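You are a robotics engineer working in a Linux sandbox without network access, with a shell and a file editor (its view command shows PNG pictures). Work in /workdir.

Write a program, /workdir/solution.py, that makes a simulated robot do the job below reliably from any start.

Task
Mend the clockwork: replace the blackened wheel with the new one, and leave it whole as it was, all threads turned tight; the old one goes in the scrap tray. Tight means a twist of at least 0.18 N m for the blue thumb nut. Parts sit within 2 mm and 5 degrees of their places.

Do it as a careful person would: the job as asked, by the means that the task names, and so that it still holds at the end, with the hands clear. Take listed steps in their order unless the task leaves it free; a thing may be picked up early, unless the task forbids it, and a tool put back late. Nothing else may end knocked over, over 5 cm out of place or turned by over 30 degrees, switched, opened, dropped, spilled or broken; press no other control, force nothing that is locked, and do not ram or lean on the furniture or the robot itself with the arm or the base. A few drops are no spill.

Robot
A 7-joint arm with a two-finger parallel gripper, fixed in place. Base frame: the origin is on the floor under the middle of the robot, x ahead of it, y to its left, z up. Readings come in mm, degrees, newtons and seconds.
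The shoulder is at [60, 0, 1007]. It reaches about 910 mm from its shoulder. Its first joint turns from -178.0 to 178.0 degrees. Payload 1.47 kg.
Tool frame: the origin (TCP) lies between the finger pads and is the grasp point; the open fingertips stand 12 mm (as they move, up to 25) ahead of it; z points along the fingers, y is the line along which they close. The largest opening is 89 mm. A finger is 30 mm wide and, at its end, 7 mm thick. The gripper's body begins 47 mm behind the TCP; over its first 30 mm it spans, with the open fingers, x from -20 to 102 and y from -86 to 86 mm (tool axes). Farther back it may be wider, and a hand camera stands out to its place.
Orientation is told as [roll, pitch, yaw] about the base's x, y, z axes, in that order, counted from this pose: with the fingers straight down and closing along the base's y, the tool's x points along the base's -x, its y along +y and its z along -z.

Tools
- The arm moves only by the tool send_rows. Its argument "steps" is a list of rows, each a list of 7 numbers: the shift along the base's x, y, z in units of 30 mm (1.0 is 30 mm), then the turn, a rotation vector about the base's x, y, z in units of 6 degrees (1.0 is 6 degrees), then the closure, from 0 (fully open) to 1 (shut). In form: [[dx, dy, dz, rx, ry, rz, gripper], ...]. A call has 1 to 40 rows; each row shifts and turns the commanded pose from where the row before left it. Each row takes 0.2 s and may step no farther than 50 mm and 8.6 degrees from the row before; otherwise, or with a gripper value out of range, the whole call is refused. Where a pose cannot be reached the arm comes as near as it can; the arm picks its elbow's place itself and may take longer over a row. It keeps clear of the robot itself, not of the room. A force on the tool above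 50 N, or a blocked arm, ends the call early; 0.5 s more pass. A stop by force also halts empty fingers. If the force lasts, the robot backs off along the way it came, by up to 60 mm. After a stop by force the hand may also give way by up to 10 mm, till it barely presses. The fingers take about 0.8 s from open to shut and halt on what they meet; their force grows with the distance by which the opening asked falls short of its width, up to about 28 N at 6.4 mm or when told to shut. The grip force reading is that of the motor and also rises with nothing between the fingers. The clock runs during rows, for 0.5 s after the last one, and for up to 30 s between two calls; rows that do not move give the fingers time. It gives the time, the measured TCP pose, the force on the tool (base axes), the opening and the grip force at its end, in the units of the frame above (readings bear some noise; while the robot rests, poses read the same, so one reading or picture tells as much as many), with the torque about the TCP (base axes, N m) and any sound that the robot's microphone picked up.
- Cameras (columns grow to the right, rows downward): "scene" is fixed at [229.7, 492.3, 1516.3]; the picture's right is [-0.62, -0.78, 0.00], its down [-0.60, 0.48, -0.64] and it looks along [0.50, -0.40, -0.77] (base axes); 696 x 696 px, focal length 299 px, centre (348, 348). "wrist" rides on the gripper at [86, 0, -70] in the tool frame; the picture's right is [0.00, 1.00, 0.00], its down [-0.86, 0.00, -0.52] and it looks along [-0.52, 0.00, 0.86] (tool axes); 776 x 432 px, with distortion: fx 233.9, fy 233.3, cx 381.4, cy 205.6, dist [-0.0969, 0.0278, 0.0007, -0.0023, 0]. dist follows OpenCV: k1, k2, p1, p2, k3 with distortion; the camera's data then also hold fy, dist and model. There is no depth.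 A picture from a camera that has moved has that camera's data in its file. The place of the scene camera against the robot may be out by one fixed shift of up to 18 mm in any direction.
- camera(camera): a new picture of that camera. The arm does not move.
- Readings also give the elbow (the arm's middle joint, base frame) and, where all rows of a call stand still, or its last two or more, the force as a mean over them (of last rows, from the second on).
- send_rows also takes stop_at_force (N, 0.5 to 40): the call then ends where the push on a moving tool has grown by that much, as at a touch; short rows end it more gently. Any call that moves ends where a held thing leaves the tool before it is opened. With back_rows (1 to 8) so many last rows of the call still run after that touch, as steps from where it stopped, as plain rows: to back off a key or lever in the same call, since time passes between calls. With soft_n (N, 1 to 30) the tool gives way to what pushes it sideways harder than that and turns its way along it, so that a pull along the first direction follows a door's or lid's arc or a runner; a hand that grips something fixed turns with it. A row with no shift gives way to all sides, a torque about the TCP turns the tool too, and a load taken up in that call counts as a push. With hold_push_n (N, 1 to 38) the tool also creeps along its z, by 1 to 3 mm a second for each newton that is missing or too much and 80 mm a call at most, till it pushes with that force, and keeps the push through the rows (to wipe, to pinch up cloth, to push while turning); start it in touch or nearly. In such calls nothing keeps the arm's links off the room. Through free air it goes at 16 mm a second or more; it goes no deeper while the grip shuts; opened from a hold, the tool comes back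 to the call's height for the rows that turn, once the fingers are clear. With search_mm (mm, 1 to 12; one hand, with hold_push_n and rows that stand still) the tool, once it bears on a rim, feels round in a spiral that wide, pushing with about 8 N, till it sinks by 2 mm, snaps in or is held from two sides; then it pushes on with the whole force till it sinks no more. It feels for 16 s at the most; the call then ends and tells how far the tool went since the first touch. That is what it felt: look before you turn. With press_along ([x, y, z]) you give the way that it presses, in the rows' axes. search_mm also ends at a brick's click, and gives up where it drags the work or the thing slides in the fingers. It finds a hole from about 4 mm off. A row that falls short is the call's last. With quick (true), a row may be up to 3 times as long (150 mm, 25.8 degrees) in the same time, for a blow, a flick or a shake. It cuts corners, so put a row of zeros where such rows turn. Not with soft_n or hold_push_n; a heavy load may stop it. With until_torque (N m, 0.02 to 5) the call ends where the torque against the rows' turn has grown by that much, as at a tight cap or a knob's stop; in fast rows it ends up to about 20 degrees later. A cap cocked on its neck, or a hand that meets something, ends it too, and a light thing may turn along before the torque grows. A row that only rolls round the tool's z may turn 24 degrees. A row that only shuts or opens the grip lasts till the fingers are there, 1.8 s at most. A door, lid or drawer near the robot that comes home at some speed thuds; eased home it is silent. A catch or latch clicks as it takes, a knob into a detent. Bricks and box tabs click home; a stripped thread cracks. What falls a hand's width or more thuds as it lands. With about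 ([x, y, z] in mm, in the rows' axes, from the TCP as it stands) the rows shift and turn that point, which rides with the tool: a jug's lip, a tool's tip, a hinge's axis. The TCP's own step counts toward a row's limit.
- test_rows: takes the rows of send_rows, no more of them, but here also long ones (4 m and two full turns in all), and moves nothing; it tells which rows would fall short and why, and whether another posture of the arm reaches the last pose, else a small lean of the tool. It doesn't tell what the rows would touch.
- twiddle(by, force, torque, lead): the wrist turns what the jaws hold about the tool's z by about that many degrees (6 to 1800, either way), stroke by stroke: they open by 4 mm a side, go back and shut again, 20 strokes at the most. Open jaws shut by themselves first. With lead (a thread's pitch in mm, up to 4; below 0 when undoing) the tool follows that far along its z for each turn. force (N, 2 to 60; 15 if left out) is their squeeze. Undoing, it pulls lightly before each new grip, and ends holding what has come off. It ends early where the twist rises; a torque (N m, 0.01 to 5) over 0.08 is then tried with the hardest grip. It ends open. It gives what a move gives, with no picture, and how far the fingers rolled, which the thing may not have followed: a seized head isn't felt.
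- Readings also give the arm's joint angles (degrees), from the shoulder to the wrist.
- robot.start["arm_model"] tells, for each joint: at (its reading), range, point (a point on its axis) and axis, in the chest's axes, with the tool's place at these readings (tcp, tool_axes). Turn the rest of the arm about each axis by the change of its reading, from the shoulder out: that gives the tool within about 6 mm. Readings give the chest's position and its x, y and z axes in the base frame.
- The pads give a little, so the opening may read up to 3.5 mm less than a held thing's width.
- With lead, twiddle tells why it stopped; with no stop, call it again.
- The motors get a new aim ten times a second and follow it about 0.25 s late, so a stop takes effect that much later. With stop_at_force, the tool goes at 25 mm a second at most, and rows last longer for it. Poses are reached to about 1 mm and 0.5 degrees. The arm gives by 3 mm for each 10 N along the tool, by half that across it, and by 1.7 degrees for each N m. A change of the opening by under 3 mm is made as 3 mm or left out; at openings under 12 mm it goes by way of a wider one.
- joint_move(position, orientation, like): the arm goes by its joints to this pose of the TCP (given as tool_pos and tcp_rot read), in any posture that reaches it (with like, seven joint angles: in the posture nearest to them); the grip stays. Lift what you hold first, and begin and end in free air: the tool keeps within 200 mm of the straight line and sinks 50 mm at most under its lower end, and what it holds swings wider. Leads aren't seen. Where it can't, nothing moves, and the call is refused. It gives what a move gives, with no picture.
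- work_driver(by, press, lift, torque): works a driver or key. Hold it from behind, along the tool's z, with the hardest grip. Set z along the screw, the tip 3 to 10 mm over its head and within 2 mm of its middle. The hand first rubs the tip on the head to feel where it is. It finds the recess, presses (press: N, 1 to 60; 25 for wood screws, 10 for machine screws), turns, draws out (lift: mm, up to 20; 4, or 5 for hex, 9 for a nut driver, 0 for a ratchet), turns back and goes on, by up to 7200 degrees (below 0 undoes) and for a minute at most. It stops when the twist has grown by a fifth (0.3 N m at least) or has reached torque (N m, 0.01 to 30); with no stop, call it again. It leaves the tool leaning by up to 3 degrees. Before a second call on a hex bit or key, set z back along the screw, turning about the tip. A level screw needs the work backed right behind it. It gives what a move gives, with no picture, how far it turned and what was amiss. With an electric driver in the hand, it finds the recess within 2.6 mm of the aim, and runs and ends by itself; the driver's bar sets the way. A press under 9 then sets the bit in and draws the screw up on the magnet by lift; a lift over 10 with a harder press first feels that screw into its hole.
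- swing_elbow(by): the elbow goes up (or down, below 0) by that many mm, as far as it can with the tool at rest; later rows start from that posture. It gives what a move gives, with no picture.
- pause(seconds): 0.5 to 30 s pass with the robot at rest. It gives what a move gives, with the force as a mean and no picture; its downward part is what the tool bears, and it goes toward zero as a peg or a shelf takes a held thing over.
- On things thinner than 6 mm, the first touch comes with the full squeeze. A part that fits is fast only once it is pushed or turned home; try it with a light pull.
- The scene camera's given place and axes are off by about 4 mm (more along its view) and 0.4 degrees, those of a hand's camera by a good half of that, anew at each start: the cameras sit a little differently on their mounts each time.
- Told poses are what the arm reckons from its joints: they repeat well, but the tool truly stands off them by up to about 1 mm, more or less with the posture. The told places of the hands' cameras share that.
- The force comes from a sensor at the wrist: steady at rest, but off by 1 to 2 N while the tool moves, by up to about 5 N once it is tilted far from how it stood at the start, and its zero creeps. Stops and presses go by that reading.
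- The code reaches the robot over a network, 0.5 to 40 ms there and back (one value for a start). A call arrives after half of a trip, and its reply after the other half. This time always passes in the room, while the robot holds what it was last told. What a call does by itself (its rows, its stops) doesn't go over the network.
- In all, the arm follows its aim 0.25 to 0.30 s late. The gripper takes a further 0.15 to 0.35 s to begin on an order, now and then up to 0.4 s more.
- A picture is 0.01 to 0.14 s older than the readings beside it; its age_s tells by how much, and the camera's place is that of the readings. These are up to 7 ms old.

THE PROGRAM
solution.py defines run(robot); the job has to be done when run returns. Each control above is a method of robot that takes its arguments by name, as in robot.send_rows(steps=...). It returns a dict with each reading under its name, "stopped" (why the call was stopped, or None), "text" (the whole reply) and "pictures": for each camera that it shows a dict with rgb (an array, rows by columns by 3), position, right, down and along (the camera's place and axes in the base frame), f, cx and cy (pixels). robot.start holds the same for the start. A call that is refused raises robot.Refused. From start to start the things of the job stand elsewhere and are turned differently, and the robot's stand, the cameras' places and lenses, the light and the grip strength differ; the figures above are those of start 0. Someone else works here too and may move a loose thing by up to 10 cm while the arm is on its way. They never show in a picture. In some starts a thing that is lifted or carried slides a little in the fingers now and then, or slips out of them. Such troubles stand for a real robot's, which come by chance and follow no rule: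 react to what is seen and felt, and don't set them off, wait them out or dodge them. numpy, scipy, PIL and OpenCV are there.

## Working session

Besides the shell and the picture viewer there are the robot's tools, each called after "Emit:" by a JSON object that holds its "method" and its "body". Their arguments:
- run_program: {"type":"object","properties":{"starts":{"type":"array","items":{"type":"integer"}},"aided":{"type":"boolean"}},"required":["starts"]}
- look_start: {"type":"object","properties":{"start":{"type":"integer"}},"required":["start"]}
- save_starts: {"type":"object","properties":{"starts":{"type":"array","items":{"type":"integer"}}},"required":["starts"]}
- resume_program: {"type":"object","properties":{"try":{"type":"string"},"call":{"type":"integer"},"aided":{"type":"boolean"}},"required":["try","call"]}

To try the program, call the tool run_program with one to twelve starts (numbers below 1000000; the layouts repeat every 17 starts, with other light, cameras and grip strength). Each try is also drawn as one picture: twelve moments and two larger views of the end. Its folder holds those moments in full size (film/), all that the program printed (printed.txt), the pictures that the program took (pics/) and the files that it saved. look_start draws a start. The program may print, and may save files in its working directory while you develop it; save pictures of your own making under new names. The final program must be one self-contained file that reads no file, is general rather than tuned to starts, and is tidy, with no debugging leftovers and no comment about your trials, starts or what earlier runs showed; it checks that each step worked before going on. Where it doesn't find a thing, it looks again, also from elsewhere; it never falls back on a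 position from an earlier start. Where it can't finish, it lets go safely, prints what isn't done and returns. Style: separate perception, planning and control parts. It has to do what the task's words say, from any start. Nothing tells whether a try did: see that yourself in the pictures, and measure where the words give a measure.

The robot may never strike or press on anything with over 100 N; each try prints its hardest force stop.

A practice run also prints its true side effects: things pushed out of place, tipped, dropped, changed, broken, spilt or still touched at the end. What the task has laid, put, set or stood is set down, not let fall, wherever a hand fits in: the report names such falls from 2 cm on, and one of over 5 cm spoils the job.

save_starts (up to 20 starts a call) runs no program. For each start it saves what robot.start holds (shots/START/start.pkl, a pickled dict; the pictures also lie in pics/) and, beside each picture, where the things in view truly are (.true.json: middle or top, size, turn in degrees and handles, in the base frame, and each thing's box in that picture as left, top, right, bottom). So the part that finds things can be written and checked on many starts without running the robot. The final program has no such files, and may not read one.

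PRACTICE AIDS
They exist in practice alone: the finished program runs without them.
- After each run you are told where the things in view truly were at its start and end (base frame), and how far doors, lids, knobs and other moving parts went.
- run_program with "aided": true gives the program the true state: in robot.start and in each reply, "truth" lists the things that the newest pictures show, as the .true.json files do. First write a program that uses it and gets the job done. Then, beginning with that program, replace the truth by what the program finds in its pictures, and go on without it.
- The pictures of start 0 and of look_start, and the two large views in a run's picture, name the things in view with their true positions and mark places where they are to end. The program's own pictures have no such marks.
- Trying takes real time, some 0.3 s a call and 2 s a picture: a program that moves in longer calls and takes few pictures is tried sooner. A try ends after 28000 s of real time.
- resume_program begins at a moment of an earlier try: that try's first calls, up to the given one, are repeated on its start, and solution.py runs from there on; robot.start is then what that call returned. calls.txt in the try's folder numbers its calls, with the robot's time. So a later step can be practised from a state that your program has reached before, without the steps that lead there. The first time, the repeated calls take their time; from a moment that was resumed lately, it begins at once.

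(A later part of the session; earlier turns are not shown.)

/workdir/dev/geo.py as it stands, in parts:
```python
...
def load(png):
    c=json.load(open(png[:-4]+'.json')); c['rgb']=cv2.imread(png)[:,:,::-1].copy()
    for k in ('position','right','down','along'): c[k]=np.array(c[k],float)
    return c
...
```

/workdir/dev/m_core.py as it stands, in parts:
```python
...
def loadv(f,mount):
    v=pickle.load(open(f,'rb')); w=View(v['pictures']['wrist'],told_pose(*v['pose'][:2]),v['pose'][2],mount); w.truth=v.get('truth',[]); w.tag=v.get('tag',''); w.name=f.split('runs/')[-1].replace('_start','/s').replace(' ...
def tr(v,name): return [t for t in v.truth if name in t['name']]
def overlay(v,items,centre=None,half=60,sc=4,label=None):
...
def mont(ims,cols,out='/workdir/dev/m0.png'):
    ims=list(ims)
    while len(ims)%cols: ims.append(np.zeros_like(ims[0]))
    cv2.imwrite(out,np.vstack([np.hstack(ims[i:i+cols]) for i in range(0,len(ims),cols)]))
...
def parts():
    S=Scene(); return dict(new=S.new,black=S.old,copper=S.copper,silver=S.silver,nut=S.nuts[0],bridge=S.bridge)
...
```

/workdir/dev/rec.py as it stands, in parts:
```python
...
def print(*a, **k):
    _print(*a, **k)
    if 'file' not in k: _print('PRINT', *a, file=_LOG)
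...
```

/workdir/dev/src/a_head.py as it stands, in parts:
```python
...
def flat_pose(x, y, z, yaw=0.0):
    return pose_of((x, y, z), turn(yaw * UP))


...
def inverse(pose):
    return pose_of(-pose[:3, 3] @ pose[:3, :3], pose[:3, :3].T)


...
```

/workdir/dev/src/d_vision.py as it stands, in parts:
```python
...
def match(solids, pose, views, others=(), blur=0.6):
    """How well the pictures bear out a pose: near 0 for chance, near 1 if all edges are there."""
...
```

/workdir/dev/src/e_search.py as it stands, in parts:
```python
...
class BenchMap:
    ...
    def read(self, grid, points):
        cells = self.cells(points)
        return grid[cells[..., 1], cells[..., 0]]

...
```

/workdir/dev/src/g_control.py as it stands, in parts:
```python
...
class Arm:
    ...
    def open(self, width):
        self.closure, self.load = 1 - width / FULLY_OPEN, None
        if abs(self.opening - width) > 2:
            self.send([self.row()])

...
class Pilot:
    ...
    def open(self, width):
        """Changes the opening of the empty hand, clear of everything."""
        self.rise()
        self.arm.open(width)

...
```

```bash
cd /workdir && cat dev/rec.py dev/m_core.py dev/l.sh; ls runs; nproc; free -g
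```

```text
# ---- DEV recorder (not part of the final program) ----
import pickle as _pk, time as _tm
_LOG = open('log.txt', 'w', buffering=1)
def log(*a): print(*a, file=_LOG)
class _Rec:
    def __init__(s, robot): s.r = robot; s.start = robot.start; s.Refused = robot.Refused; s.n = 0; s.k = 0; s.last = robot.start
    def __getattr__(s, name):
        def f(**kw):
            import sys
            st = []; fr = sys._getframe(1)
            while fr and len(st) < 3 and fr.f_code.co_name != '_run_code':
                if fr.f_code.co_name not in ('send', 'call', 'f', 'run', 'persist', '<module>', '_run_code', '<listcomp>', '<genexpr>', 'wrap'): st.append(fr.f_code.co_name)
                fr = fr.f_back
            who = '<'.join(st)
            s.k += 1
            r = getattr(s.r, name)(**kw)
            if name == 'camera':
                _TRUTH[:] = [r['truth']] if 'truth' in r else []
                d = dict(r); d['tag'] = who; d['pose'] = s.last['tool_pos'], s.last['tcp_rot'], s.last['opening']; d['mount'] = _MOUNT[0].copy() if _MOUNT else None
                _pk.dump(d, open('v%03d.pkl' % s.n, 'wb')); log('#%d' % s.k, 'SNAP', s.n, who); s.n += 1
            elif 'tool_pos' in r and name != 'test_rows':
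                s.last = r
                log('#%d' % s.k, who, 't', r['time'], r['tool_pos'], r['tcp_rot'], 'F', r.get('mean force', r['force']), 'T', r['ft_torque'], 'op', r['opening'], r['finger_force'], 'j7', r['joint angles'][6], (r['stopped'] or '').replace('stopped in ', '').split(';')[0][:70], r.get('sound', ''))
                if 'search_mm' in kw: log('    went', r.get('the tool went since the first touch'))
            else: log('#%d' % s.k, name, who, r.get('text', '')[:200])
            return r
        return f
_MOUNT = []; _TRUTH = []
_init = Arm.__init__
def _ini(self, robot): _init(self, robot); _MOUNT[:] = [self.mount]
Arm.__init__ = _ini
def _fmt(x):
    if isinstance(x, np.ndarray) and x.shape == (4, 4): return '%s y%.1f t%.1f' % (x[:3, 3].round(1), heading(x[:, 0]), tilt_of(x))
    if isinstance(x, (list, tuple)): return '(' + ', '.join(_fmt(y) for y in x[:6]) + ')'
    if isinstance(x, float): return '%.2f' % x
    return str(getattr(x, 'name', x))
def _trace(name):
    fn = globals()[name]
    def wrap(*a, **k):
        t0 = _tm.process_time(); r = fn(*a, **k)
        extra = ' HELD ' + _fmt(inverse(a[1].tool) @ r[1]) + ' slant %.1f' % slant_of(inverse(a[1].tool) @ r[1]) if name == 'in_hand' else ''
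        T = [x for x in a if isinstance(x, Thing)]
        if T and name != 'search' and _TRUTH:
            key = {'first': 'thumb nut', 'second': 'thumb nut', 'new': 'new wheel', 'scrap': 'scrap tray'}.get(T[0].name.split()[0], T[0].name.split()[0])
            c = [t for t in _TRUTH[0] if key in t['name'] and 'centre' in t]
            if c:
                t = min(c, key=lambda t: np.linalg.norm(T[0].middle(r[1]) - t['centre'])); extra += ' ERR %s tilt %s' % ((T[0].middle(r[1]) - t['centre']).round(1), t['tilt'])
        log('   ', name, [x.name for x in a if isinstance(x, Thing)], _fmt(r), extra, '%.1fs' % (_tm.process_time() - t0)); return r
    globals()[name] = wrap
for _n in ('search', 'calibrate', 'track_clock', 'on_its_pin', 'in_hand', 'confirm'):
    if _n in globals(): _trace(_n)
_persist = Job.persist
def _pers(self, action, part):
    log('STEP', action.__name__, getattr(part, 'name', '')); return _persist(self, action, part)
Job.persist = _pers
_print = print
def print(*a, **k):
    _print(*a, **k)
    if 'file' not in k: _print('PRINT', *a, file=_LOG)
_run = run
def run(robot):
    try: _run(_Rec(robot))
    except Exception as e:
        import traceback; traceback.print_exc(file=_LOG); _print('CRASH', repr(e))
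import pickle,glob,sys,time,json,os
for _f in ('a_head','b_solids','c_things','d_vision','e_search','f_plan'):
    if os.path.exists(f'/workdir/dev/src/{_f}.py'): exec(compile(open(f'/workdir/dev/src/{_f}.py').read(),_f,'exec'))
def told_pose(pos,rpy): return pose_of(pos,Rotation.from_euler('xyz',rpy,degrees=True).as_matrix()@FINGERS_DOWN)
def loadv(f,mount):
    v=pickle.load(open(f,'rb')); w=View(v['pictures']['wrist'],told_pose(*v['pose'][:2]),v['pose'][2],mount); w.truth=v.get('truth',[]); w.tag=v.get('tag',''); w.name=f.split('runs/')[-1].replace('_start','/s').replace('.pkl',''); w.opening=v['pose'][2]; return w
def tr(v,name): return [t for t in v.truth if name in t['name']]
def overlay(v,items,centre=None,half=60,sc=4,label=None):
    im=cv2.resize(v.rgb[:,:,::-1],None,fx=sc,fy=sc,interpolation=cv2.INTER_CUBIC)
    for k,(solids,pose) in enumerate(items):
        P,px,n=v.edges(solids,pose)
        for p in px: cv2.circle(im,tuple(np.round((p+0.5)*sc-0.5).astype(int).tolist()),1,[(0,255,0),(255,0,255),(255,255,0)][k%3],-1)
    if centre is not None:
        c=v.pixels(np.array([centre],float))[0] if len(centre)==3 else np.array(centre)
        im=cv2.getRectSubPix(im,(2*half*sc,2*half*sc),(float(round(c[0]*sc))-0.5,float(round(c[1]*sc))-0.5))
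    cv2.putText(im,label or (v.name+' '+v.tag),(4,14),0,0.45,(0,255,0),1)
    return im
def ortho(v,pose,xr,yr,z,res):
    X,Y=np.meshgrid(np.arange(xr[0],xr[1],res)+res/2,np.arange(yr[1],yr[0],-res)-res/2)
    P=apply(pose,np.dstack([X,Y,np.full(X.shape,float(z))]))
    return cv2.remap(v.rgb[:,:,::-1].copy(),v.pixels(P),None,cv2.INTER_CUBIC)
def mont(ims,cols,out='/workdir/dev/m0.png'):
    ims=list(ims)
    while len(ims)%cols: ims.append(np.zeros_like(ims[0]))
    cv2.imwrite(out,np.vstack([np.hstack(ims[i:i+cols]) for i in range(0,len(ims),cols)]))
def clock_truth(v):
    t=tr(v,'clockwork plate')[0]; c=np.array(t['centre'],float); c[:2]-=30*direction(t['yaw']+90)[:2]
    return flat_pose(c[0],c[1],780,t['yaw'])
def parts():
    S=Scene(); return dict(new=S.new,black=S.old,copper=S.copper,silver=S.silver,nut=S.nuts[0],bridge=S.bridge)
MM=pickle.load(open('/workdir/dev/mounts.pkl','rb')) if os.path.exists('/workdir/dev/mounts.pkl') else {}
#!/bin/bash
# l.sh run from-pattern nlines : compact log
awk -v p="$2" '$0~p{f=1} f' /workdir/runs/$1/log.txt | grep -vE "settle<|test_rows|track_clock \[\] \(0\.[6-9]|regrip|roll<" | sed -E 's/ T \[[^]]*\]//; s/ j7 [-0-9.]+//; s/ [0-9.]+s$//; s/the force on the tool changed by as much as was asked/FORCE/; s/(SNAP [0-9]+).*/\1/; s/<[a-z_]+ t / t /' | awk '/SNAP/{printf "%s v%s", $1,$3; next} {print}' | cut -c1-${4:-175} | head -${3:-40}
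002_start0
003_start9
004_start0
005_start0
006_start2
007_start0
008_start0
009_start0
009_start13
009_start2
009_start3
009_start6
009_start9
010_start0
010_start4
010_start6
010_start8
011_start1
011_start12
011_start13
011_start15
011_start16
011_start2
011_start3
011_start5
011_start9
012_start13
012_start2
012_start3
012_start5
012_start6
012_start9
013_start0
013_start2
013_start3
013_start9
014_start0
014_start2
014_start3
014_start9
2
               total        used        free      shared  buff/cache   available
Mem:               3           0           3           0           0           3
Swap:              0           0           0
```

```bash
cd /workdir && for s in 0 2 3 9; do echo == $s; grep -B3 "in_hand" runs/014_start$s/log.txt | grep -E "SNAP|in_hand" | sed -E 's/(SNAP [0-9]+).*/\1/' | awk '/SNAP/{v=$3; next} {print "v"v, $0}' | sed -E 's/in_hand//; s/, \[[^]]*\] y[-0-9.]+ t/ t/' | cut -c1-170 | head -14; done
```

```text
== 0
v10      ['first thumb nut'] (0.45 t1.1)  HELD [ 0.8 -1.7 28.2] y-119.7 t179.0 slant -1.0 ERR [-1.  -0.7 -0. ] tilt 0 0.2s
v13      ['second thumb nut'] (0.48 t0.6)  HELD [-1.3 -1.5 32.6] y-133.4 t179.0 slant 1.0 ERR [-0.4 -1.1 -1.4] tilt 0 0.2s
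v16      ['bridge'] (0.62 t1.0)  HELD [ 0.4 -1.4 25.2] y180.0 t179.2 slant -0.8 ERR [-1.2  0.   1.1] tilt 0 0.2s
v19      ['silver wheel'] (0.42 t0.4)  HELD [ 0.7 -1.6 47.3] y171.8 t179.7 slant -0.3 ERR [-1.2 -1.   0.4] tilt 0 0.4s
v22      ['copper wheel'] (0.41 t0.2)  HELD [ 1.2 -1.6 39.9] y-179.7 t179.7 slant -0.3 ERR [-2.5 -0.3  1.6] tilt 0 0.4s
v26      ['blackened wheel'] (0.47 t0.4)  HELD [ 0.4 -1.5 42.1] y-180.0 t179.6 slant 0.4 ERR [-0.9 -0.8 -0.6] tilt 0 0.4s
v30      ['new wheel'] (0.43 t0.4)  HELD [ 1.5 -1.3 40.4] y137.0 t179.8 slant -0.1 ERR [-1.9 -0.1  1.1] tilt 1 0.3s
v33      ['copper wheel'] (0.38 t0.2)  HELD [ 1.  -1.3 40.7] y167.9 t179.9 slant -0.1 ERR [-2.2  0.5  2. ] tilt 1 0.4s
v34      ['copper wheel'] (0.39 t0.2)  HELD [ 2.5 -1.6 38.9] y107.8 t179.7 slant -0.3 ERR [-2.9  1.3  3.6] tilt 0 0.4s
v35      ['copper wheel'] (0.25 t0.7)  HELD [ 2.  -1.9 39.8] y105.8 t178.6 slant -1.4 ERR [-3.   1.5  2.5] tilt 0 0.4s
v36      ['copper wheel'] (0.25 t0.6)  HELD [ 1.8 -1.8 39.8] y106.8 t178.6 slant -1.4 ERR [-2.3  1.3  2.4] tilt 0 0.4s
v37      ['copper wheel'] (0.40 t0.3)  HELD [ 1.9 -1.3 39.4] y108.2 t178.4 slant -1.6 ERR [-2.4  1.   2.6] tilt 1 0.3s
v38      ['copper wheel'] (0.37 t0.6)  HELD [ 2.8 -1.8 38.7] y109.8 t178.5 slant -1.5 ERR [-2.9  1.8  3.3] tilt 1 0.3s
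v39      ['copper wheel'] (0.23 t0.5)  HELD [ 3.1 -1.9 38.1] y68.1 t178.7 slant -1.3 ERR [-3.9  2.3  3.6] tilt 0 0.4s
== 2
v12      ['first thumb nut'] (0.43 t1.3)  HELD [ 1.1  0.  28.7] y-155.6 t178.6 slant -1.4 ERR [ 0.3  0.1 -0.6] tilt 0 0.2s
v15      ['second thumb nut'] (0.36 t1.0)  HELD [ 0.7  0.2 28.7] y-163.4 t179.1 slant -0.9 ERR [ 0.7  0.1 -0.6] tilt 0 0.2s
v18      ['bridge'] (0.53 t0.9)  HELD [-0.9  0.2 27.3] y-179.6 t179.0 slant 1.0 ERR [ 0.6  0.2 -1.7] tilt 0 0.2s
v21      ['silver wheel'] (0.43 t0.7)  HELD [ 1.   0.3 47. ] y179.6 t179.5 slant 0.5 ERR [-1.   2.6  1. ] tilt 0 0.3s
v24      ['copper wheel'] (0.47 t0.8)  HELD [ 1.   1.1 41.5] y-179.7 t179.3 slant 0.7 ERR [-2.8  0.4  1. ] tilt 1 0.4s
v28      ['blackened wheel'] (0.52 t0.4)  HELD [-0.1  0.7 43. ] y180.0 t180.0 slant -0.0 ERR [-0.4  1.3 -0.5] tilt 1 0.3s
v32      ['new wheel'] (0.44 t0.3)  HELD [ 0.8  0.5 41.4] y87.5 t179.7 slant 0.1 ERR [-1.   1.3  0.6] tilt 0 0.3s
v33      ['new wheel'] (0.37 t0.3)  HELD [ 2.   0.2 41.1] y22.0 t179.7 slant 0.0 ERR [-2.3  1.8  0.6] tilt 0 0.3s
v36      ['copper wheel'] (0.43 t1.0)  HELD [ 1.2  0.6 41.4] y-178.8 t179.1 slant -0.9 ERR [-1.9  2.5  1.2] tilt 1 0.4s
v37      ['copper wheel'] (0.48 t1.4)  HELD [ 1.3  0.2 41.5] y-178.9 t178.7 slant -1.3 ERR [-1.7  1.6  1.5] tilt 1 0.3s
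v38      ['copper wheel'] (0.20 t0.2)  HELD [ 3.1 -0.1 40. ] y177.9 t179.5 slant -0.5 ERR [-4.2  3.1  2.9] tilt 1 0.4s
v39      ['copper wheel'] (0.23 t0.9)  HELD [ 3.9  0.4 38.8] y177.4 t179.9 slant 0.0 ERR [-4.8  3.1  3.7] tilt 0 0.4s
v40      ['copper wheel'] (0.49 t1.5)  HELD [ 2.5  0.6 40.1] y108.9 t178.5 slant -1.5 ERR [-3.3  2.4  2.8] tilt 1 0.3s
v41      ['copper wheel'] (0.44 t0.4)  HELD [ 2.6  0.5 40.4] y108.6 t178.2 slant -1.8 ERR [-3.4  2.3  2.1] tilt 1 0.3s
== 3
v12      ['first thumb nut'] (0.41 t1.5)  HELD [-0.1 -1.1 27.2] y-177.1 t178.6 slant -1.4 ERR [-0.5 -1.2  0.5] tilt 0 0.2s
v15      ['second thumb nut'] (0.42 t1.5)  HELD [-0.5 -0.7 27.6] y178.7 t178.5 slant -1.5 ERR [-0.1 -0.2  0.9] tilt 0 0.2s
v18      ['bridge'] (0.59 t0.8)  HELD [-0.8 -0.9 26.3] y-179.6 t179.1 slant 0.9 ERR [-0.4 -0.1  0.4] tilt 1 0.2s
v21      ['silver wheel'] (0.39 t0.9)  HELD [ 0.7 -0.3 44.2] y179.6 t179.0 slant 1.0 ERR [-1.1  1.4  3.2] tilt 0 0.3s
v22      ['silver wheel'] (0.36 t0.0)  HELD [ 0.4  0.2 44.8] y-178.8 t179.9 slant 0.1 ERR [-0.9  0.6  2.4] tilt 0 0.4s
v25      ['copper wheel'] (0.44 t0.3)  HELD [ 0.9 -1.  40.6] y-179.6 t179.8 slant -0.2 ERR [-2.4  0.   2.2] tilt 0 0.3s
v29      ['blackened wheel'] (0.49 t0.0)  HELD [ 0.  -1.4 43.1] y179.2 t180.0 slant 0.0 ERR [-0.4 -1.1  0.4] tilt 0 0.4s
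v33      ['new wheel'] (0.38 t0.4)  HELD [ 2.7 -1.4 40.6] y105.4 t179.8 slant 0.1 ERR [-2.3 -0.8  1.3] tilt 0 0.3s
v34      ['new wheel'] (0.40 t0.8)  HELD [ 2.9 -1.1 39.8] y101.0 t179.5 slant 0.4 ERR [-2.5 -0.6  2.3] tilt 0 0.4s
v37      ['copper wheel'] (0.46 t5.4)  HELD [ 4.9 -1.6 41.7] y-179.5 t174.7 slant -5.3 ERR [-2.8 -0.4  1.9] tilt 1 0.3s
v38      ['copper wheel'] (0.46 t0.7)  HELD [ 6.5 -1.2 39.9] y-177.4 t175.5 slant -4.5 ERR [-5.5  0.4  3.8] tilt 5 0.4s
v39      ['copper wheel'] (0.21 t1.6)  HELD [ 7.  -1.3 38.4] y-174.8 t176.6 slant -3.4 ERR [-5.6  0.5  4.6] tilt 0 0.4s
v40      ['copper wheel'] (0.20 t1.8)  HELD [ 5.7 -1.1 38.4] y-179.6 t175.7 slant -4.3 ERR [-3.3  0.1  4.3] tilt 0 0.4s
v41      ['copper wheel'] (0.40 t2.4)  HELD [ 7.1 -0.6 37.7] y172.5 t174.2 slant -5.8 ERR [-3.2  3.   5.2] tilt 2 0.4s
== 9
v12      ['first thumb nut'] (0.50 t1.8)  HELD [-0.5 -0.1 26.9] y163.0 t178.3 slant -1.7 ERR [-0.  -0.3  1.1] tilt 0 0.2s
v15      ['second thumb nut'] (0.46 t0.9)  HELD [-1.2 -0.2 27.8] y163.5 t179.0 slant -1.0 ERR [-0.1 -0.5  1. ] tilt 0 0.2s
v18      ['bridge'] (0.53 t0.8)  HELD [-1.  -0.9 27.8] y-0.0 t179.3 slant 0.7 ERR [ 0.8 -0.6 -1.3] tilt 0 0.2s
v33      ['silver wheel'] (0.42 t0.2)  HELD [ 1.   0.5 46.1] y164.8 t180.0 slant 0.0 ERR [-0.5  0.2  1.6] tilt 0 0.4s
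v43      ['copper wheel'] (0.38 t1.7)  HELD [ 6.6 -0.4 40.2] y-91.4 t168.5 slant -11.5 ERR [-3.5  2.9  3.9] tilt 1 0.3s
v44      ['copper wheel'] (0.35 t0.7)  HELD [ 7.4 -0.7 39.6] y-93.5 t168.3 slant -11.7 ERR [-4.8  2.4  4. ] tilt 1 0.3s
v45      ['copper wheel'] (0.28 t0.7)  HELD [ 5.5 -0.1 42.1] y-104.2 t167.9 slant -12.1 ERR [-1.3  2.4  2.1] tilt 1 0.4s
v49      ['blackened wheel'] (0.41 t0.2)  HELD [ 0.1  0.1 41.2] y167.9 t179.8 slant -0.2 ERR [-0.4 -0.3  0.3] tilt 0 0.3s
v53      ['new wheel'] (0.36 t1.3)  HELD [ 0.5 -0.8 41.1] y152.9 t178.7 slant 1.2 ERR [-0.9  0.2  1.1] tilt 0 0.3s
v54      ['new wheel'] (0.29 t0.8)  HELD [ 1.2 -0.9 40.3] y153.2 t178.3 slant 1.6 ERR [-1.2  0.3  1.9] tilt 2 0.3s
v55      ['new wheel'] (0.26 t1.5)  HELD [ 1.8 -1.  40.5] y152.5 t178.2 slant 1.7 ERR [-2.1  0.   1.8] tilt 0 0.3s
v58      ['copper wheel'] (0.41 t0.3)  HELD [ 3.4 -0.9 38.5] y-165.9 t179.7 slant 0.1 ERR [-3.7  0.9  4.1] tilt 1 0.3s
v59      ['copper wheel'] (0.43 t1.3)  HELD [ 3.6 -1.1 39.7] y-165.2 t178.9 slant -1.1 ERR [-3.   0.5  3.4] tilt 2 0.4s
v60      ['copper wheel'] (0.36 t2.2)  HELD [ 3.7 -1.3 39.2] y-175.2 t176.9 slant -3.1 ERR [-1.5 -0.3  2.6] tilt 7 0.4s
```

```bash
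cd /workdir && cat > dev/t16.py <<'E'
exec(open('/workdir/dev/m_core.py').read())
P=parts()
def lv(f):
    v=pickle.load(open(f,'rb')); return loadv(f,v['mount'].copy())
ims=[]
for s,n,k in [(0,22,'copper'),(2,24,'copper'),(3,37,'copper'),(0,19,'silver'),(0,30,'new'),(3,33,'new')]:
    v=lv(f'/workdir/runs/014_start{s}/v{n:03d}.pkl'); t=tr(v,k)[0]; print(t)
    part=P[k]; c=np.array(t['centre'],float)+[-0.8,-0.3,0]
    pose=max((flat_pose(c[0],c[1],c[2]-15,a) for a in range(0,72,3)),key=lambda p:match(part.solids,p,[v]))
    print((inverse(v.tool)@pose)[:3,3].round(1))
    ims.append(overlay(v,[(part.solids,pose)],c,half=55,sc=4))
mont(ims,3)
E
python dev/t16.py
```

```text
{'name': 'copper third wheel', 'centre': [605.0, 395.0, 825.0], 'size': [47.0, 47.0, 30.0], 'yaw': -30.0, 'tilt': 0, 'foot_top_z': [810.0, 840.0]}
[-0.3 -0.8 41.5]
{'name': 'copper third wheel', 'centre': [430.0, 380.0, 825.0], 'size': [47.0, 47.0, 30.0], 'yaw': 15.0, 'tilt': 1, 'foot_top_z': [809.0, 840.0]}
[-0.5 -0.1 42.5]
{'name': 'copper third wheel', 'centre': [566.0, 9.0, 869.0], 'size': [47.0, 47.0, 30.0], 'yaw': -15.0, 'tilt': 1, 'foot_top_z': [853.0, 884.0]}
[ 1.5 -1.  43.7]
{'name': 'silver escape wheel', 'centre': [475.0, 229.0, 825.0], 'size': [41.0, 41.0, 30.0], 'yaw': -45.0, 'tilt': 0, 'foot_top_z': [810.0, 840.0]}
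[ 0.8 -0.9 47.7]
{'name': 'new wheel', 'centre': [591.0, 198.0, 871.0], 'size': [51.0, 51.0, 30.0], 'yaw': 136.0, 'tilt': 1, 'foot_top_z': [855.0, 886.0]}
[ 0.7 -0.6 41.5]
{'name': 'new wheel', 'centre': [536.0, 17.0, 871.0], 'size': [51.0, 51.0, 30.0], 'yaw': -152.0, 'tilt': 0, 'foot_top_z': [855.0, 886.0]}
[ 1.5 -0.6 41.9]
```

View /workdir/dev/m0.png

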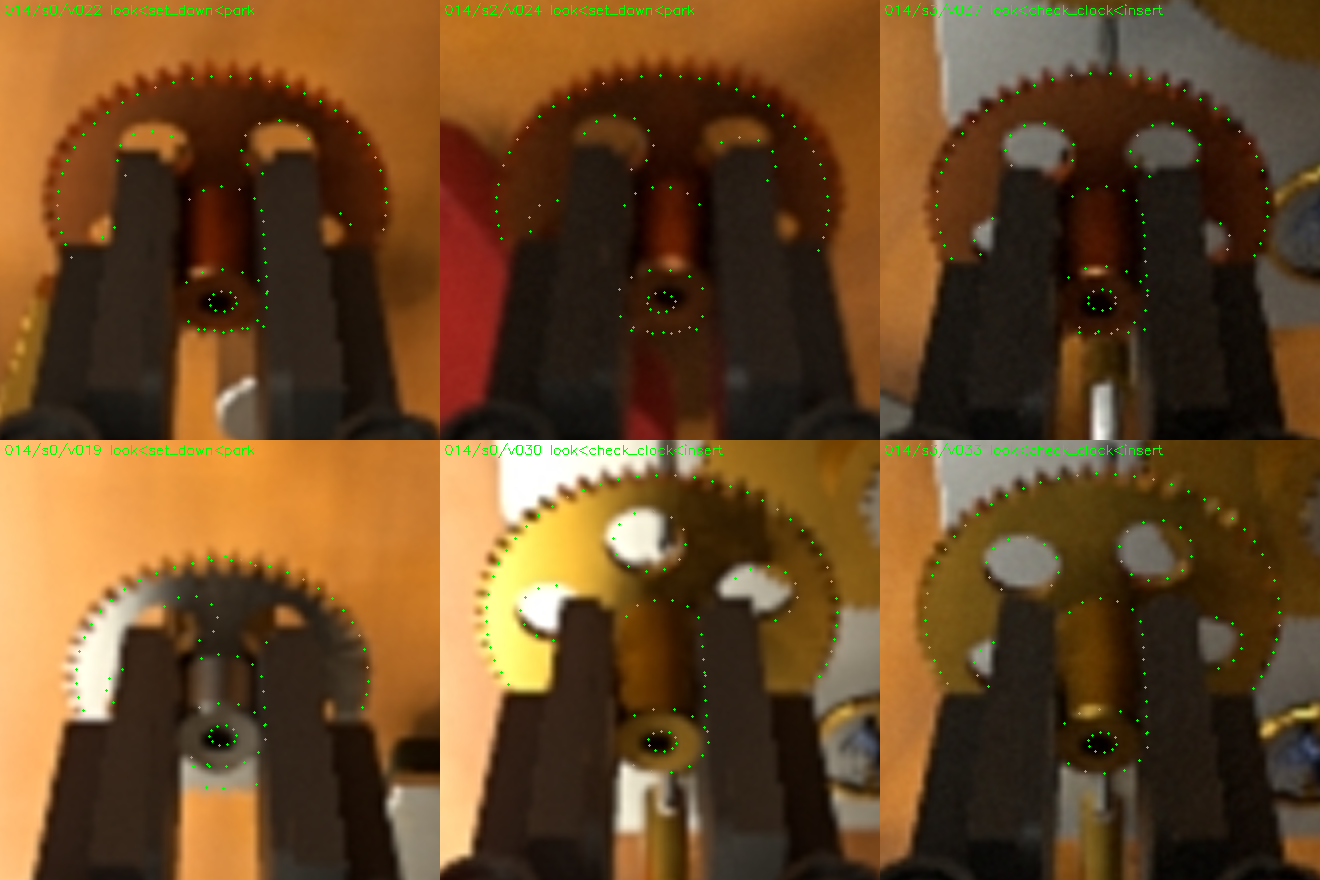

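```bash
cd /workdir && for s in 0 2 3 9; do echo == $s; grep -E "shut<grip<" runs/014_start$s/log.txt | sed -E 's/ j7.*//; s/shut<grip<//' | cut -c1-150 | head -9; done; dev/l.sh 014_start3 "STEP make_room" 22 190
```

```text
== 0
#30 grip_on_pin t 94.3 [566.9, 231.1, 871.4] [0.0, 0.2, 9.5] F [0.25, 1.26, 0.13] T [0.0, -0.04, 0.02] op 25.6 27.7
#112 grip_on_pin t 220.6 [658.0, 119.6, 872.4] [0.0, 0.0, -3.9] F [0.17, 1.14, 0.25] T [0.0, -0.14, -0.03] op 25.6 27.8
#198 grip_on_pin t 353.7 [611.1, 174.6, 863.3] [0.1, -0.3, -51.2] F [0.87, 0.49, 0.52] T [0.01, -0.04, 0.0] op 16.0 27.6
#215 grip_on_pin t 381.7 [631.5, 149.5, 854.2] [0.2, 0.1, -50.7] F [1.24, 0.61, 0.43] T [0.09, -0.01, 0.0] op 11.2 27.8
#237 grip_on_pin t 413.2 [611.1, 175.1, 847.8] [0.3, 0.1, -51.2] F [1.47, 0.71, 0.52] T [0.08, -0.01, 0.01] op 11.2 27.9
#257 grip_on_pin t 443.4 [591.1, 199.7, 848.0] [0.3, 0.0, -50.9] F [1.2, 0.88, 0.41] T [0.01, -0.03, -0.01] op 11.2 27.7
#281 pick_up t 477.8 [540.8, 353.1, 821.8] [-0.1, -0.2, -34.6] F [-0.06, 0.06, 0.48] T [-0.01, 0.01, 0.0] op 11.6 27.7
#305 pick_up t 513.4 [605.7, 396.2, 822.4] [0.1, 0.0, -31.7] F [0.19, -0.36, 0.64] T [0.04, 0.05, 0.0] op 11.2 27.9
== 2
#27 grip_on_pin t 86.1 [742.9, 75.7, 862.7] [0.1, 0.2, -26.3] F [-0.19, -0.03, 0.08] T [-0.14, -0.07, 0.05] op 16.0 28.2
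#38 grip_on_pin t 101.0 [618.8, 114.2, 872.4] [-0.1, 0.1, -3.3] F [-0.31, -0.54, 0.13] T [0.0, 0.04, -0.04] op 25.6 27.9
#131 grip_on_pin t 235.5 [747.7, 48.0, 871.5] [0.0, -0.3, -11.0] F [0.08, 0.08, 0.01] T [-0.07, -0.05, -0.01] op 25.9 28.0
#216 grip_on_pin t 364.8 [683.4, 81.8, 862.0] [0.1, -0.2, -27.2] F [-0.1, -0.24, -0.09] T [0.02, 0.0, -0.01] op 16.0 28.4
#233 grip_on_pin t 392.8 [711.9, 66.9, 854.0] [0.1, -0.2, -27.6] F [0.08, -0.05, -0.11] T [-0.01, 0.04, 0.0] op 11.2 28.0
#252 grip_on_pin t 421.4 [683.1, 81.0, 849.0] [-0.2, 0.0, -27.5] F [0.27, 0.01, 0.05] T [0.02, 0.08, -0.01] op 11.2 28.2
#269 grip_on_pin t 450.1 [654.8, 96.2, 848.6] [0.3, -0.2, -27.5] F [0.11, -0.03, -0.22] T [-0.04, 0.02, -0.01] op 11.2 27.9
#291 pick_up t 479.3 [572.4, 186.3, 832.0] [0.1, 0.0, -54.8] F [0.13, -0.33, 0.06] T [0.07, 0.01, -0.01] op 11.5 27.8
#315 pick_up t 516.5 [427.8, 379.7, 823.1] [-0.2, -0.2, 15.8] F [0.23, -0.35, -0.06] T [0.02, 0.05, -0.01] op 11.2 27.9
== 3
#31 grip_on_pin t 94.3 [595.4, -3.4, 863.6] [-0.1, 0.1, -12.9] F [0.66, 1.21, 0.16] T [-0.1, 0.02, -0.09] op 16.1 28.3
#42 grip_on_pin t 107.8 [499.2, 29.5, 872.5] [-0.3, -0.1, -11.3] F [0.58, 1.44, 0.04] T [0.0, 0.03, 0.03] op 25.2 27.7
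#123 grip_on_pin t 231.9 [638.6, -6.6, 871.7] [-0.1, -0.1, -15.6] F [0.3, 1.17, -0.01] T [0.06, 0.04, 0.01] op 24.7 27.9
#222 grip_on_pin t 374.5 [567.1, 10.2, 863.3] [0.4, -0.1, -14.7] F [-0.29, -0.2, 0.17] T [0.09, -0.04, -0.02] op 16.1 27.5
#244 grip_on_pin t 404.6 [598.2, 2.3, 853.6] [-0.1, 0.2, -14.6] F [0.26, 1.02, 0.49] T [0.09, -0.09, -0.01] op 11.2 27.3
#262 grip_on_pin t 432.8 [567.0, 10.6, 848.7] [0.0, -0.1, -14.3] F [-0.4, 0.68, 0.47] T [0.14, -0.14, 0.0] op 11.2 27.3
#281 grip_on_pin t 462.6 [536.7, 18.3, 849.3] [0.1, -0.1, -14.9] F [-0.2, 0.89, 0.4] T [0.1, -0.06, -0.01] op 11.2 27.4
#302 pick_up t 494.4 [522.8, 253.1, 822.4] [-0.3, 0.1, -38.8] F [-0.17, -0.47, 0.09] T [0.07, -0.02, -0.01] op 11.2 27.5
#329 pick_up t 534.5 [461.7, 306.9, 823.6] [0.2, -0.1, -30.1] F [-0.57, -0.59, 0.34] T [0.07, -0.11, 0.0] op 11.2 27.7
== 9
#25 grip_on_pin t 90.3 [703.5, -50.0, 862.7] [-0.2, -0.2, 177.7] F [0.23, 1.24, 0.27] T [-0.05, 0.07, -0.01] op 16.1 27.9
#36 grip_on_pin t 107.1 [604.7, -48.9, 872.3] [0.2, -0.1, -20.1] F [0.8, 1.1, 0.08] T [0.03, 0.01, -0.03] op 25.9 27.7
#120 grip_on_pin t 231.1 [749.2, -57.6, 872.0] [0.0, 0.0, -19.5] F [0.91, 0.91, -0.04] T [-0.05, 0.11, 0.02] op 25.9 27.8
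#211 grip_on_pin t 372.3 [675.6, -53.6, 863.4] [0.3, -0.3, 176.4] F [-0.2, 0.64, 0.24] T [-0.07, -0.06, 0.02] op 16.1 27.7
#273 grip_on_pin t 492.3 [708.9, -55.8, 853.6] [-0.1, 0.0, -18.6] F [-0.06, 0.12, 0.08] T [-0.05, -0.02, 0.0] op 12.0 27.7
#291 grip_on_pin t 523.1 [676.4, -53.6, 848.7] [0.0, -0.3, -18.3] F [0.42, 1.02, -0.06] T [-0.05, -0.01, -0.01] op 11.5 27.4
#323 pick_up t 578.8 [618.4, 283.6, 824.5] [-0.2, -12.0, 121.5] F [0.05, 0.35, 0.22] T [-0.08, 0.0, -0.02] op 12.0 28.3
#348 grip_on_pin t 629.1 [644.6, -51.8, 848.1] [0.1, -0.1, -18.0] F [0.19, 0.24, 0.11] T [-0.02, 0.0, -0.01] op 12.0 28.0
#375 pick_up t 663.2 [517.4, 41.8, 822.6] [0.0, 11.8, -78.4] F [-0.08, 0.54, -0.03] T [-0.06, -0.04, -0.01] op 11.2 28.3
STEP make_room 
#20 open<open t 83.3 [634.9, 234.0, 905.7] [0.1, -0.2, -61.2] F [0.11, 0.19, -0.03] op 28.3 0.0  
#21 move<travel t 85.3 [595.7, -3.8, 894.7] [0.0, 0.1, -12.7] F [-0.2, 0.3, 0.4] op 28.3 0.2  
#22 feel<approach t 86.6 [596.5, -5.4, 879.6] [-0.1, 0.1, -13.0] F [-0.1, -0.1, 0.3] op 28.3 0.1  
#23 v9    on_its_pin ['bridge'] (0.49, [594.7  -4.5 837.5] y-12.9 t0.0)  ERR [-0.3 -0.5  0.5] tilt 0
#25 feel<grip t 89.2 [594.2, -4.2, 863.8] [-0.1, 0.1, -13.0] F [0.0, -0.1, -0.1] op 28.3 0.1  
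#31 shut<grip t 94.3 [595.4, -3.4, 863.6] [-0.1, 0.1, -12.9] F [0.66, 1.21, 0.16] op 16.1 28.3  
#32 feel<slide_clock t 96.9 [568.4, 11.7, 863.8] [-0.3, -0.6, -14.1] F [9.8, -8.6, 0.4] op 16.1 27.6  
#33 open<slide_clock t 98.7 [568.4, 11.5, 863.8] [-0.3, -0.6, -14.2] F [-0.17, 0.14, 0.35] op 27.6 0.0  
#34 feel<rise t 100.6 [564.2, 19.4, 895.2] [0.3, -0.1, -13.0] F [0.0, 0.2, 0.1] op 27.6 0.1  
#35 v10PRINT Setback: the clockwork did not slide all the way.
STEP park first thumb nut
#36 open<open t 101.8 [564.4, 19.4, 895.5] [0.3, -0.1, -13.0] F [0.1, 0.07, 0.0] op 36.9 0.1  
#37 move<travel t 102.8 [498.5, 28.2, 894.3] [0.1, 0.0, -11.4] F [-0.4, -0.1, -0.1] op 36.9 0.0  
#38 feel<approach t 103.7 [499.3, 27.1, 892.3] [0.1, 0.1, -11.4] F [0.0, -0.4, 0.0] op 36.9 0.1  
#39 v11    on_its_pin ['first thumb nut'] (0.53, [498.9  28.1 845.1] y-14.1 t0.0)  ERR [-0.1 -0.9  0.6] tilt 0
#41 feel<grip t 106.4 [499.1, 28.2, 872.3] [-0.3, -0.1, -11.4] F [0.2, -0.5, 0.3] op 36.9 0.2  
#42 shut<grip t 107.8 [499.2, 29.5, 872.5] [-0.3, -0.1, -11.3] F [0.58, 1.44, 0.04] op 25.2 27.7  
#100 feel<unscrew t 199.7 [499.2, 28.9, 878.6] [0.1, -0.4, -11.4] F [-1.0, 0.9, 0.5] op 24.7 28.0 row 2: FORCE 
#105 feel<unscrew t 206.9 [498.7, 27.9, 888.2] [-0.1, -0.2, -11.5] F [-0.8, -0.2, -0.3] op 24.7 28.0  
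#106 feel<fetch t 207.6 [498.7, 27.8, 890.1] [-0.1, -0.2, -11.5] F [-0.3, -0.2, -0.3] op 24.7 27.2  
#107 feel<rise t 209.2 [499.0, 27.7, 898.2] [-0.1, -0.2, -11.5] F [-0.7, -0.5, -0.4] op 24.7 27.7  
```

```bash
cd /workdir && for s in 2 3 9; do echo == $s; grep -E "slide_clock|rise<" runs/014_start$s/log.txt | grep -v SNAP | head -4 | cut -c1-220; grep -A3 "check_clock<slide_clock" runs/014_start$s/log.txt | head -3 | cut -c1-200; done; sed -n 30,36p runs/014_start3/calls.txt | cut -c1-300
```

```text
== 2
#28 feel<slide_clock<make_room t 90.0 [683.1, 81.7, 863.2] [0.3, -0.6, -27.1] F [10.4, -1.8, -0.1] T [-0.07, -0.13, -0.25] op 16.0 27.6 j7 -140.6  
#29 open<slide_clock<make_room t 91.8 [683.1, 81.7, 863.2] [0.3, -0.6, -27.2] F [0.36, -0.18, -0.17] T [0.0, 0.05, 0.0] op 27.5 0.0 j7 -140.6  
#30 feel<rise<slide_clock t 93.7 [678.2, 84.3, 895.5] [0.0, 0.0, -26.2] F [0.0, 0.2, -0.1] T [-0.05, 0.0, -0.01] op 27.5 0.0 j7 -141.5  
#110 feel<rise<travel t 208.9 [619.2, 114.8, 897.7] [-0.3, 0.0, -3.4] F [0.2, 0.2, -0.9] T [-0.03, 0.03, -0.01] op 24.8 28.2 j7 -158.8  
#31 SNAP 10 look<check_clock<slide_clock
    track_clock [] (0.69, [683.5  81.3 780. ] y-27.4 t0.0)  0.1s
STEP park first thumb nut
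== 3
#32 feel<slide_clock<make_room t 96.9 [568.4, 11.7, 863.8] [-0.3, -0.6, -14.1] F [9.8, -8.6, 0.4] T [-0.03, -0.09, -0.31] op 16.1 27.6 j7 -159.0  
#33 open<slide_clock<make_room t 98.7 [568.4, 11.5, 863.8] [-0.3, -0.6, -14.2] F [-0.17, 0.14, 0.35] T [0.01, -0.03, -0.01] op 27.6 0.0 j7 -159.0  
#34 feel<rise<slide_clock t 100.6 [564.2, 19.4, 895.2] [0.3, -0.1, -13.0] F [0.0, 0.2, 0.1] T [-0.03, 0.0, -0.01] op 27.6 0.1 j7 -161.2  
#107 feel<rise<travel t 209.2 [499.0, 27.7, 898.2] [-0.1, -0.2, -11.5] F [-0.7, -0.5, -0.4] T [0.07, -0.12, -0.01] op 24.7 27.7 j7 -164.8  
#35 SNAP 10 look<check_clock<slide_clock
    track_clock [] (0.70, [568.7  10.  780.6] y-14.2 t0.0)  0.1s
PRINT Setback: the clockwork did not slide all the way.
== 9
#26 feel<slide_clock<make_room t 92.5 [675.4, -53.1, 863.2] [0.1, 0.5, 176.9] F [11.3, 0.0, 0.1] T [-0.05, -0.12, -0.34] op 16.1 27.5 j7 -5.6  
#27 open<slide_clock<make_room t 94.0 [675.4, -53.2, 863.1] [0.1, 0.5, 176.8] F [0.64, 0.64, 0.18] T [-0.04, 0.06, 0.0] op 27.6 0.2 j7 -5.5  
#28 feel<rise<slide_clock t 96.0 [671.5, -51.6, 894.5] [0.1, -0.1, 177.8] F [0.4, 0.3, 0.1] T [-0.05, 0.07, 0.0] op 27.6 0.0 j7 -6.0  
#105 feel<rise<travel t 208.7 [604.4, -49.7, 898.4] [-0.6, -0.2, -20.1] F [-0.1, 0.3, -0.4] T [-0.04, -0.01, 0.0] op 25.9 28.1 j7 -159.1  
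#29 SNAP 10 look<check_clock<slide_clock
    track_clock [] (0.71, [676.1 -54.1 779.3] y-3.4 t0.0)  0.1s
STEP park first thumb nut
30 93.0 s send_rows
31 94.3 s send_rows
32 96.9 s send_rows
33 98.7 s send_rows
34 100.6 s send_rows
35 100.6 s camera
36 101.8 s send_rows
```

```bash
cd /workdir && for s in 0 3; do echo == $s; dev/l.sh 014_start$s "STEP install new" 48 170 | grep -vE "move<|rise|open<open"; done
```

```text
== 0
STEP install new wheel
#275 feel<approach t 471.9 [540.9, 353.7, 846.0] [0.0, -0.2, -34.7] F [0.3, 0.2, 0.6] op 23.6 0.2  
#276 v29    confirm ['new wheel'] (0.55, [540.7 353.5 779.4] y10.7 t0.2)  ERR [-0.3 -0.5 -0.6] tilt 0
#277 feel<grip t 474.1 [541.0, 353.2, 820.3] [-0.1, -0.2, -34.6] F [0.4, -0.4, 0.1] op 23.6 0.0  
#281 shut<grip t 477.8 [540.8, 353.1, 821.8] [-0.1, -0.2, -34.6] F [-0.06, 0.06, 0.48] op 11.6 27.7  
#284 feel<approach t 484.9 [591.0, 197.5, 897.5] [0.2, 0.0, -51.3] F [0.3, 0.0, 0.2] op 11.6 28.2  
#285 v30    in_hand ['new wheel'] (0.43, [589.2 198.  857.1] y-8.3 t0.4)  HELD [ 1.5 -1.3 40.4] y137.0 t179.8 slant -0.1 ERR [-1.9 -0.1  1.1] tilt 1
#286 feel<insert t 486.8 [592.7, 198.7, 887.3] [-0.4, -0.1, -51.2] F [0.0, -0.2, -0.2] op 11.6 27.9  
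#291 feel<insert t 496.3 [592.6, 199.3, 847.8] [-0.3, -0.2, -51.2] F [0.1, -0.1, 0.9] op 11.2 28.1 row 29: FORCE 
#292 open<install t 497.4 [592.5, 199.3, 847.7] [-0.3, -0.2, -51.2] F [-0.01, -0.13, 0.64] op 23.6 0.1  
#293 feel<install t 499.0 [592.5, 199.3, 872.6] [0.2, 0.0, -51.2] F [0.3, -0.1, 0.5] op 23.6 0.1  
#294 v31    on_its_pin ['new wheel'] (0.55, [591.  198.4 805.1] y-11.1 t0.0)  ERR [-1.  -1.6 -0.9] tilt 0
STEP install copper wheel
#298 feel<approach t 506.9 [602.3, 397.0, 844.8] [0.1, 0.4, -31.9] F [0.0, -0.4, 0.7] op 23.6 0.0  
#299 v32    confirm ['copper wheel'] (0.41, [605.8 396.1 780.7] y-29.8 t0.4)  ERR [-1.3 -0.8  0.7] tilt 0
#301 feel<grip t 509.6 [605.6, 395.7, 822.8] [0.1, -0.1, -32.0] F [0.1, -0.2, 0.4] op 23.6 0.0  
#305 shut<grip t 513.4 [605.7, 396.2, 822.4] [0.1, 0.0, -31.7] F [0.19, -0.36, 0.64] op 11.2 27.9  
#308 feel<approach t 520.9 [610.4, 173.5, 896.7] [0.1, 0.0, -50.9] F [0.0, -0.4, -0.2] op 11.2 27.9  
#309 v33    in_hand ['copper wheel'] (0.38, [608.8 173.5 856. ] y-38.8 t0.2)  HELD [ 1.  -1.3 40.7] y167.9 t179.9 slant -0.1 ERR [-2.2  0.5  2. ] tilt 1
#310 feel<insert t 522.8 [612.6, 174.9, 887.5] [0.1, -0.1, -50.9] F [0.1, -0.5, -0.1] op 11.2 28.2  
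#316 feel<insert t 528.0 [611.8, 174.5, 885.5] [-0.1, -0.1, -51.2] F [-0.3, 0.5, 0.6] op 11.2 27.8 row 4: FORCE 
#317 v34    in_hand ['copper wheel'] (0.39, [609.  175.3 846.6] y21.0 t0.2)  HELD [ 2.5 -1.6 38.9] y107.8 t179.7 slant -0.3 ERR [-2.9  1.3  3.6] tilt 0
#318 feel_for_hole<insert t 533.1 [611.4, 175.7, 848.3] [0.0, -0.7, -51.2] F [-1.29, 0.0, 3.0] op 11.2 28.0 row 10: it sank and bears again, or is held from two sides 
    went [-1.2, 0.8, -37.1]
#319 feel<insert t 534.4 [611.3, 175.7, 848.3] [-0.1, -0.7, -51.2] F [-0.1, -0.2, 1.2] op 11.2 27.3 row 4: FORCE 
#320 v35    in_hand ['copper wheel'] (0.25, [608.8 175.6 808.5] y23.0 t0.7)  HELD [ 2.  -1.9 39.8] y105.8 t178.6 slant -1.4 ERR [-3.   1.5  2.5] tilt 0
#321 feel_for_hole<insert t 542.3 [610.5, 175.1, 848.2] [1.0, -0.5, -50.9] F [-0.98, -0.77, 7.7] op 11.2 28.2 row 10: it sank and bears again, or is held from two sides 
    went [-0.9, -0.5, -0.2]
#322 feel<insert t 543.9 [610.8, 175.6, 848.2] [0.1, -0.8, -50.8] F [0.6, 0.0, 0.7] op 11.2 27.8 row 4: FORCE 
#323 v36    in_hand ['copper wheel'] (0.25, [608.7 175.5 808.4] y22.4 t0.6)  HELD [ 1.8 -1.8 39.8] y106.8 t178.6 slant -1.4 ERR [-2.3  1.3  2.4] tilt 0
PRINT Setback: the copper wheel does not go on.
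#326 feel<approach t 549.6 [612.3, 174.2, 894.0] [-0.3, -1.4, -50.8] F [-0.1, -0.2, -0.1] op 11.2 28.0  
#327 v37    in_hand ['copper wheel'] (0.40, [610.5 174.  854.6] y21.0 t0.3)  HELD [ 1.9 -1.3 39.4] y108.2 t178.4 slant -1.6 ERR [-2.4  1.   2.6] tilt 1
#328 feel<insert t 551.3 [612.0, 173.6, 887.1] [0.2, -1.3, -51.3] F [0.3, 0.0, 0.3] op 11.2 28.0  
#334 feel<insert t 556.5 [612.5, 173.6, 886.1] [0.4, -1.8, -50.8] F [0.4, -0.3, 0.7] op 11.2 27.7 row 4: FORCE 
#335 v38    in_hand ['copper wheel'] (0.37, [610.3 173.8 847.3] y19.4 t0.6)  HELD [ 2.8 -1.8 38.7] y109.8 t178.5 slant -1.5 ERR [-2.9  1.8  3.3] tilt 1
#336 feel_for_hole<insert t 564.5 [610.9, 175.6, 847.7] [0.4, -1.2, -51.0] F [-0.15, -0.23, 4.87] op 11.2 28.0 row 10: it sank and bears again, or is held from two sides 
== 3
STEP install new wheel
#299 feel<approach t 490.6 [523.0, 252.3, 844.8] [0.2, -0.3, -39.3] F [-0.3, -0.2, -0.2] op 23.7 0.0  
#300 v32    confirm ['new wheel'] (0.57, [523.1 252.8 779.6] y36.7 t0.2)  ERR [ 0.  -1.2 -0.4] tilt 0
#301 feel<grip t 492.6 [522.9, 253.1, 822.3] [-0.3, 0.1, -38.8] F [-0.2, -0.4, 0.1] op 23.7 0.1  
#302 shut<grip t 494.4 [522.8, 253.1, 822.4] [-0.3, 0.1, -38.8] F [-0.17, -0.47, 0.09] op 11.2 27.5  
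#305 feel<approach t 501.4 [536.6, 16.9, 897.9] [0.1, -0.2, -14.5] F [-0.1, -0.5, 0.0] op 11.2 27.5  
#306 v33    in_hand ['new wheel'] (0.38, [533.8  16.2 857.3] y60.1 t0.4)  HELD [ 2.7 -1.4 40.6] y105.4 t179.8 slant 0.1 ERR [-2.3 -0.8  1.3] tilt 0
#307 feel<insert t 503.3 [538.9, 18.1, 887.8] [-0.2, 0.2, -15.0] F [-0.3, -0.6, -0.4] op 11.2 27.6  
#313 feel<insert t 508.5 [539.6, 17.9, 886.1] [-0.3, -0.3, -14.4] F [-0.7, -0.3, 0.9] op 11.2 27.7 row 4: FORCE 
#314 v34    in_hand ['new wheel'] (0.40, [536.7  17.3 846.3] y64.6 t0.8)  HELD [ 2.9 -1.1 39.8] y101.0 t179.5 slant 0.4 ERR [-2.5 -0.6  2.3] tilt 0
#315 feel_for_hole<insert t 516.9 [537.2, 18.9, 848.0] [-0.5, -1.2, -14.6] F [-0.45, -0.88, 4.77] op 11.2 27.9 row 10: it sank and bears again, or is held from two sides 
    went [-3.2, 1.1, -38.2]
#316 open<install t 518.1 [537.2, 18.9, 848.0] [-0.5, -1.2, -14.6] F [-0.69, -0.49, 0.2] op 23.7 0.1  
#317 feel<install t 519.8 [537.5, 19.0, 873.7] [0.2, -1.3, -14.6] F [-0.1, -0.5, 0.2] op 23.7 0.0  
#318 v35    on_its_pin ['new wheel'] (0.50, [536.1  17.5 806.8] y-6.0 t0.0)  ERR [-0.9 -0.5  0.8] tilt 0
STEP install copper wheel
#322 feel<approach t 527.4 [461.9, 306.2, 846.2] [0.1, -0.1, -30.6] F [-0.5, -0.8, 0.1] op 23.7 0.1  
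#323 v36    confirm ['copper wheel'] (0.46, [461.5 306.9 780.7] y-30.3 t0.7)  ERR [-0.6 -1.   0.7] tilt 0
#325 feel<grip t 530.9 [460.6, 307.6, 822.7] [-0.2, 0.2, -30.6] F [-0.2, -0.7, 0.4] op 23.7 0.0  
#329 shut<grip t 534.5 [461.7, 306.9, 823.6] [0.2, -0.1, -30.1] F [-0.57, -0.59, 0.34] op 11.2 27.7  
#332 feel<approach t 542.0 [567.0, 9.2, 897.7] [0.1, 0.1, -14.9] F [-0.1, -0.6, -0.4] op 11.2 28.1  
#333 v37    in_hand ['copper wheel'] (0.46, [561.8   9.  856. ] y-15.4 t5.4)  HELD [ 4.9 -1.6 41.7] y-179.5 t174.7 slant -5.3 ERR [-2.8 -0.4  1.9] tilt 1
#334 feel<insert t 543.5 [568.0, 10.5, 890.1] [-0.1, -5.3, -14.6] F [-0.3, -0.5, -0.4] op 11.2 27.9  
#340 feel<insert t 548.4 [568.8, 10.9, 888.1] [-0.1, -5.2, -14.6] F [-0.6, -0.9, 0.3] op 11.2 27.6 row 3: FORCE 
#341 v38    in_hand ['copper wheel'] (0.46, [565.7  10.4 847.8] y-17.2 t0.7)  HELD [ 6.5 -1.2 39.9] y-177.4 t175.5 slant -4.5 ERR [-5.5  0.4  3.8] tilt 5
#342 feel_for_hole<insert t 556.5 [566.7, 10.7, 849.5] [-0.1, -5.0, -14.6] F [-1.42, -0.56, 4.73] op 11.2 27.7 row 10: it sank and bears again, or is held from two sides 
    went [-3.1, 0.0, -38.6]
#343 feel<insert t 557.8 [566.7, 10.8, 849.5] [-0.1, -5.0, -14.6] F [-0.5, -0.2, 1.2] op 11.2 27.7 row 4: FORCE 
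#344 v39    in_hand ['copper wheel'] (0.21, [562.9  10.4 810.6] y-19.8 t1.6)  HELD [ 7.  -1.3 38.4] y-174.8 t176.6 slant -3.4 ERR [-5.6  0.5  4.6] tilt 0
#345 feel_for_hole<insert t 565.3 [566.0, 10.6, 849.1] [0.4, -5.9, -14.4] F [-3.09, -0.37, 7.1] op 11.2 28.3 row 10: it sank and bears again, or is held from two sides 
    went [-1.0, -0.1, -0.1]
#346 feel<insert t 566.6 [566.0, 10.6, 849.1] [0.4, -5.9, -14.4] F [-0.2, -0.4, 0.8] op 11.2 27.6 row 4: FORCE 
#347 v40    in_hand ['copper wheel'] (0.20, [564.1  10.2 810.3] y-14.8 t1.8)  HELD [ 5.7 -1.1 38.4] y-179.6 t175.7 slant -4.3 ERR [-3.3  0.1  4.3] tilt 0
PRINT Setback: the copper wheel does not go on.
#350 feel<approach t 575.9 [544.1, 241.4, 848.3] [0.0, -3.4, -45.3] F [-0.4, -0.6, -0.4] op 11.2 27.7  
#351 v41    in_hand ['copper wheel'] (0.40, [540.3 244.4 810.2] y-37.8 t2.4)  HELD [ 7.1 -0.6 37.7] y172.5 t174.2 slant -5.8 ERR [-3.2  3.   5.2] tilt 2
#352 feel<set_down t 578.0 [543.3, 242.3, 828.7] [0.0, -5.9, -45.0] F [-0.5, -0.6, -0.1] op 11.2 27.9  
```

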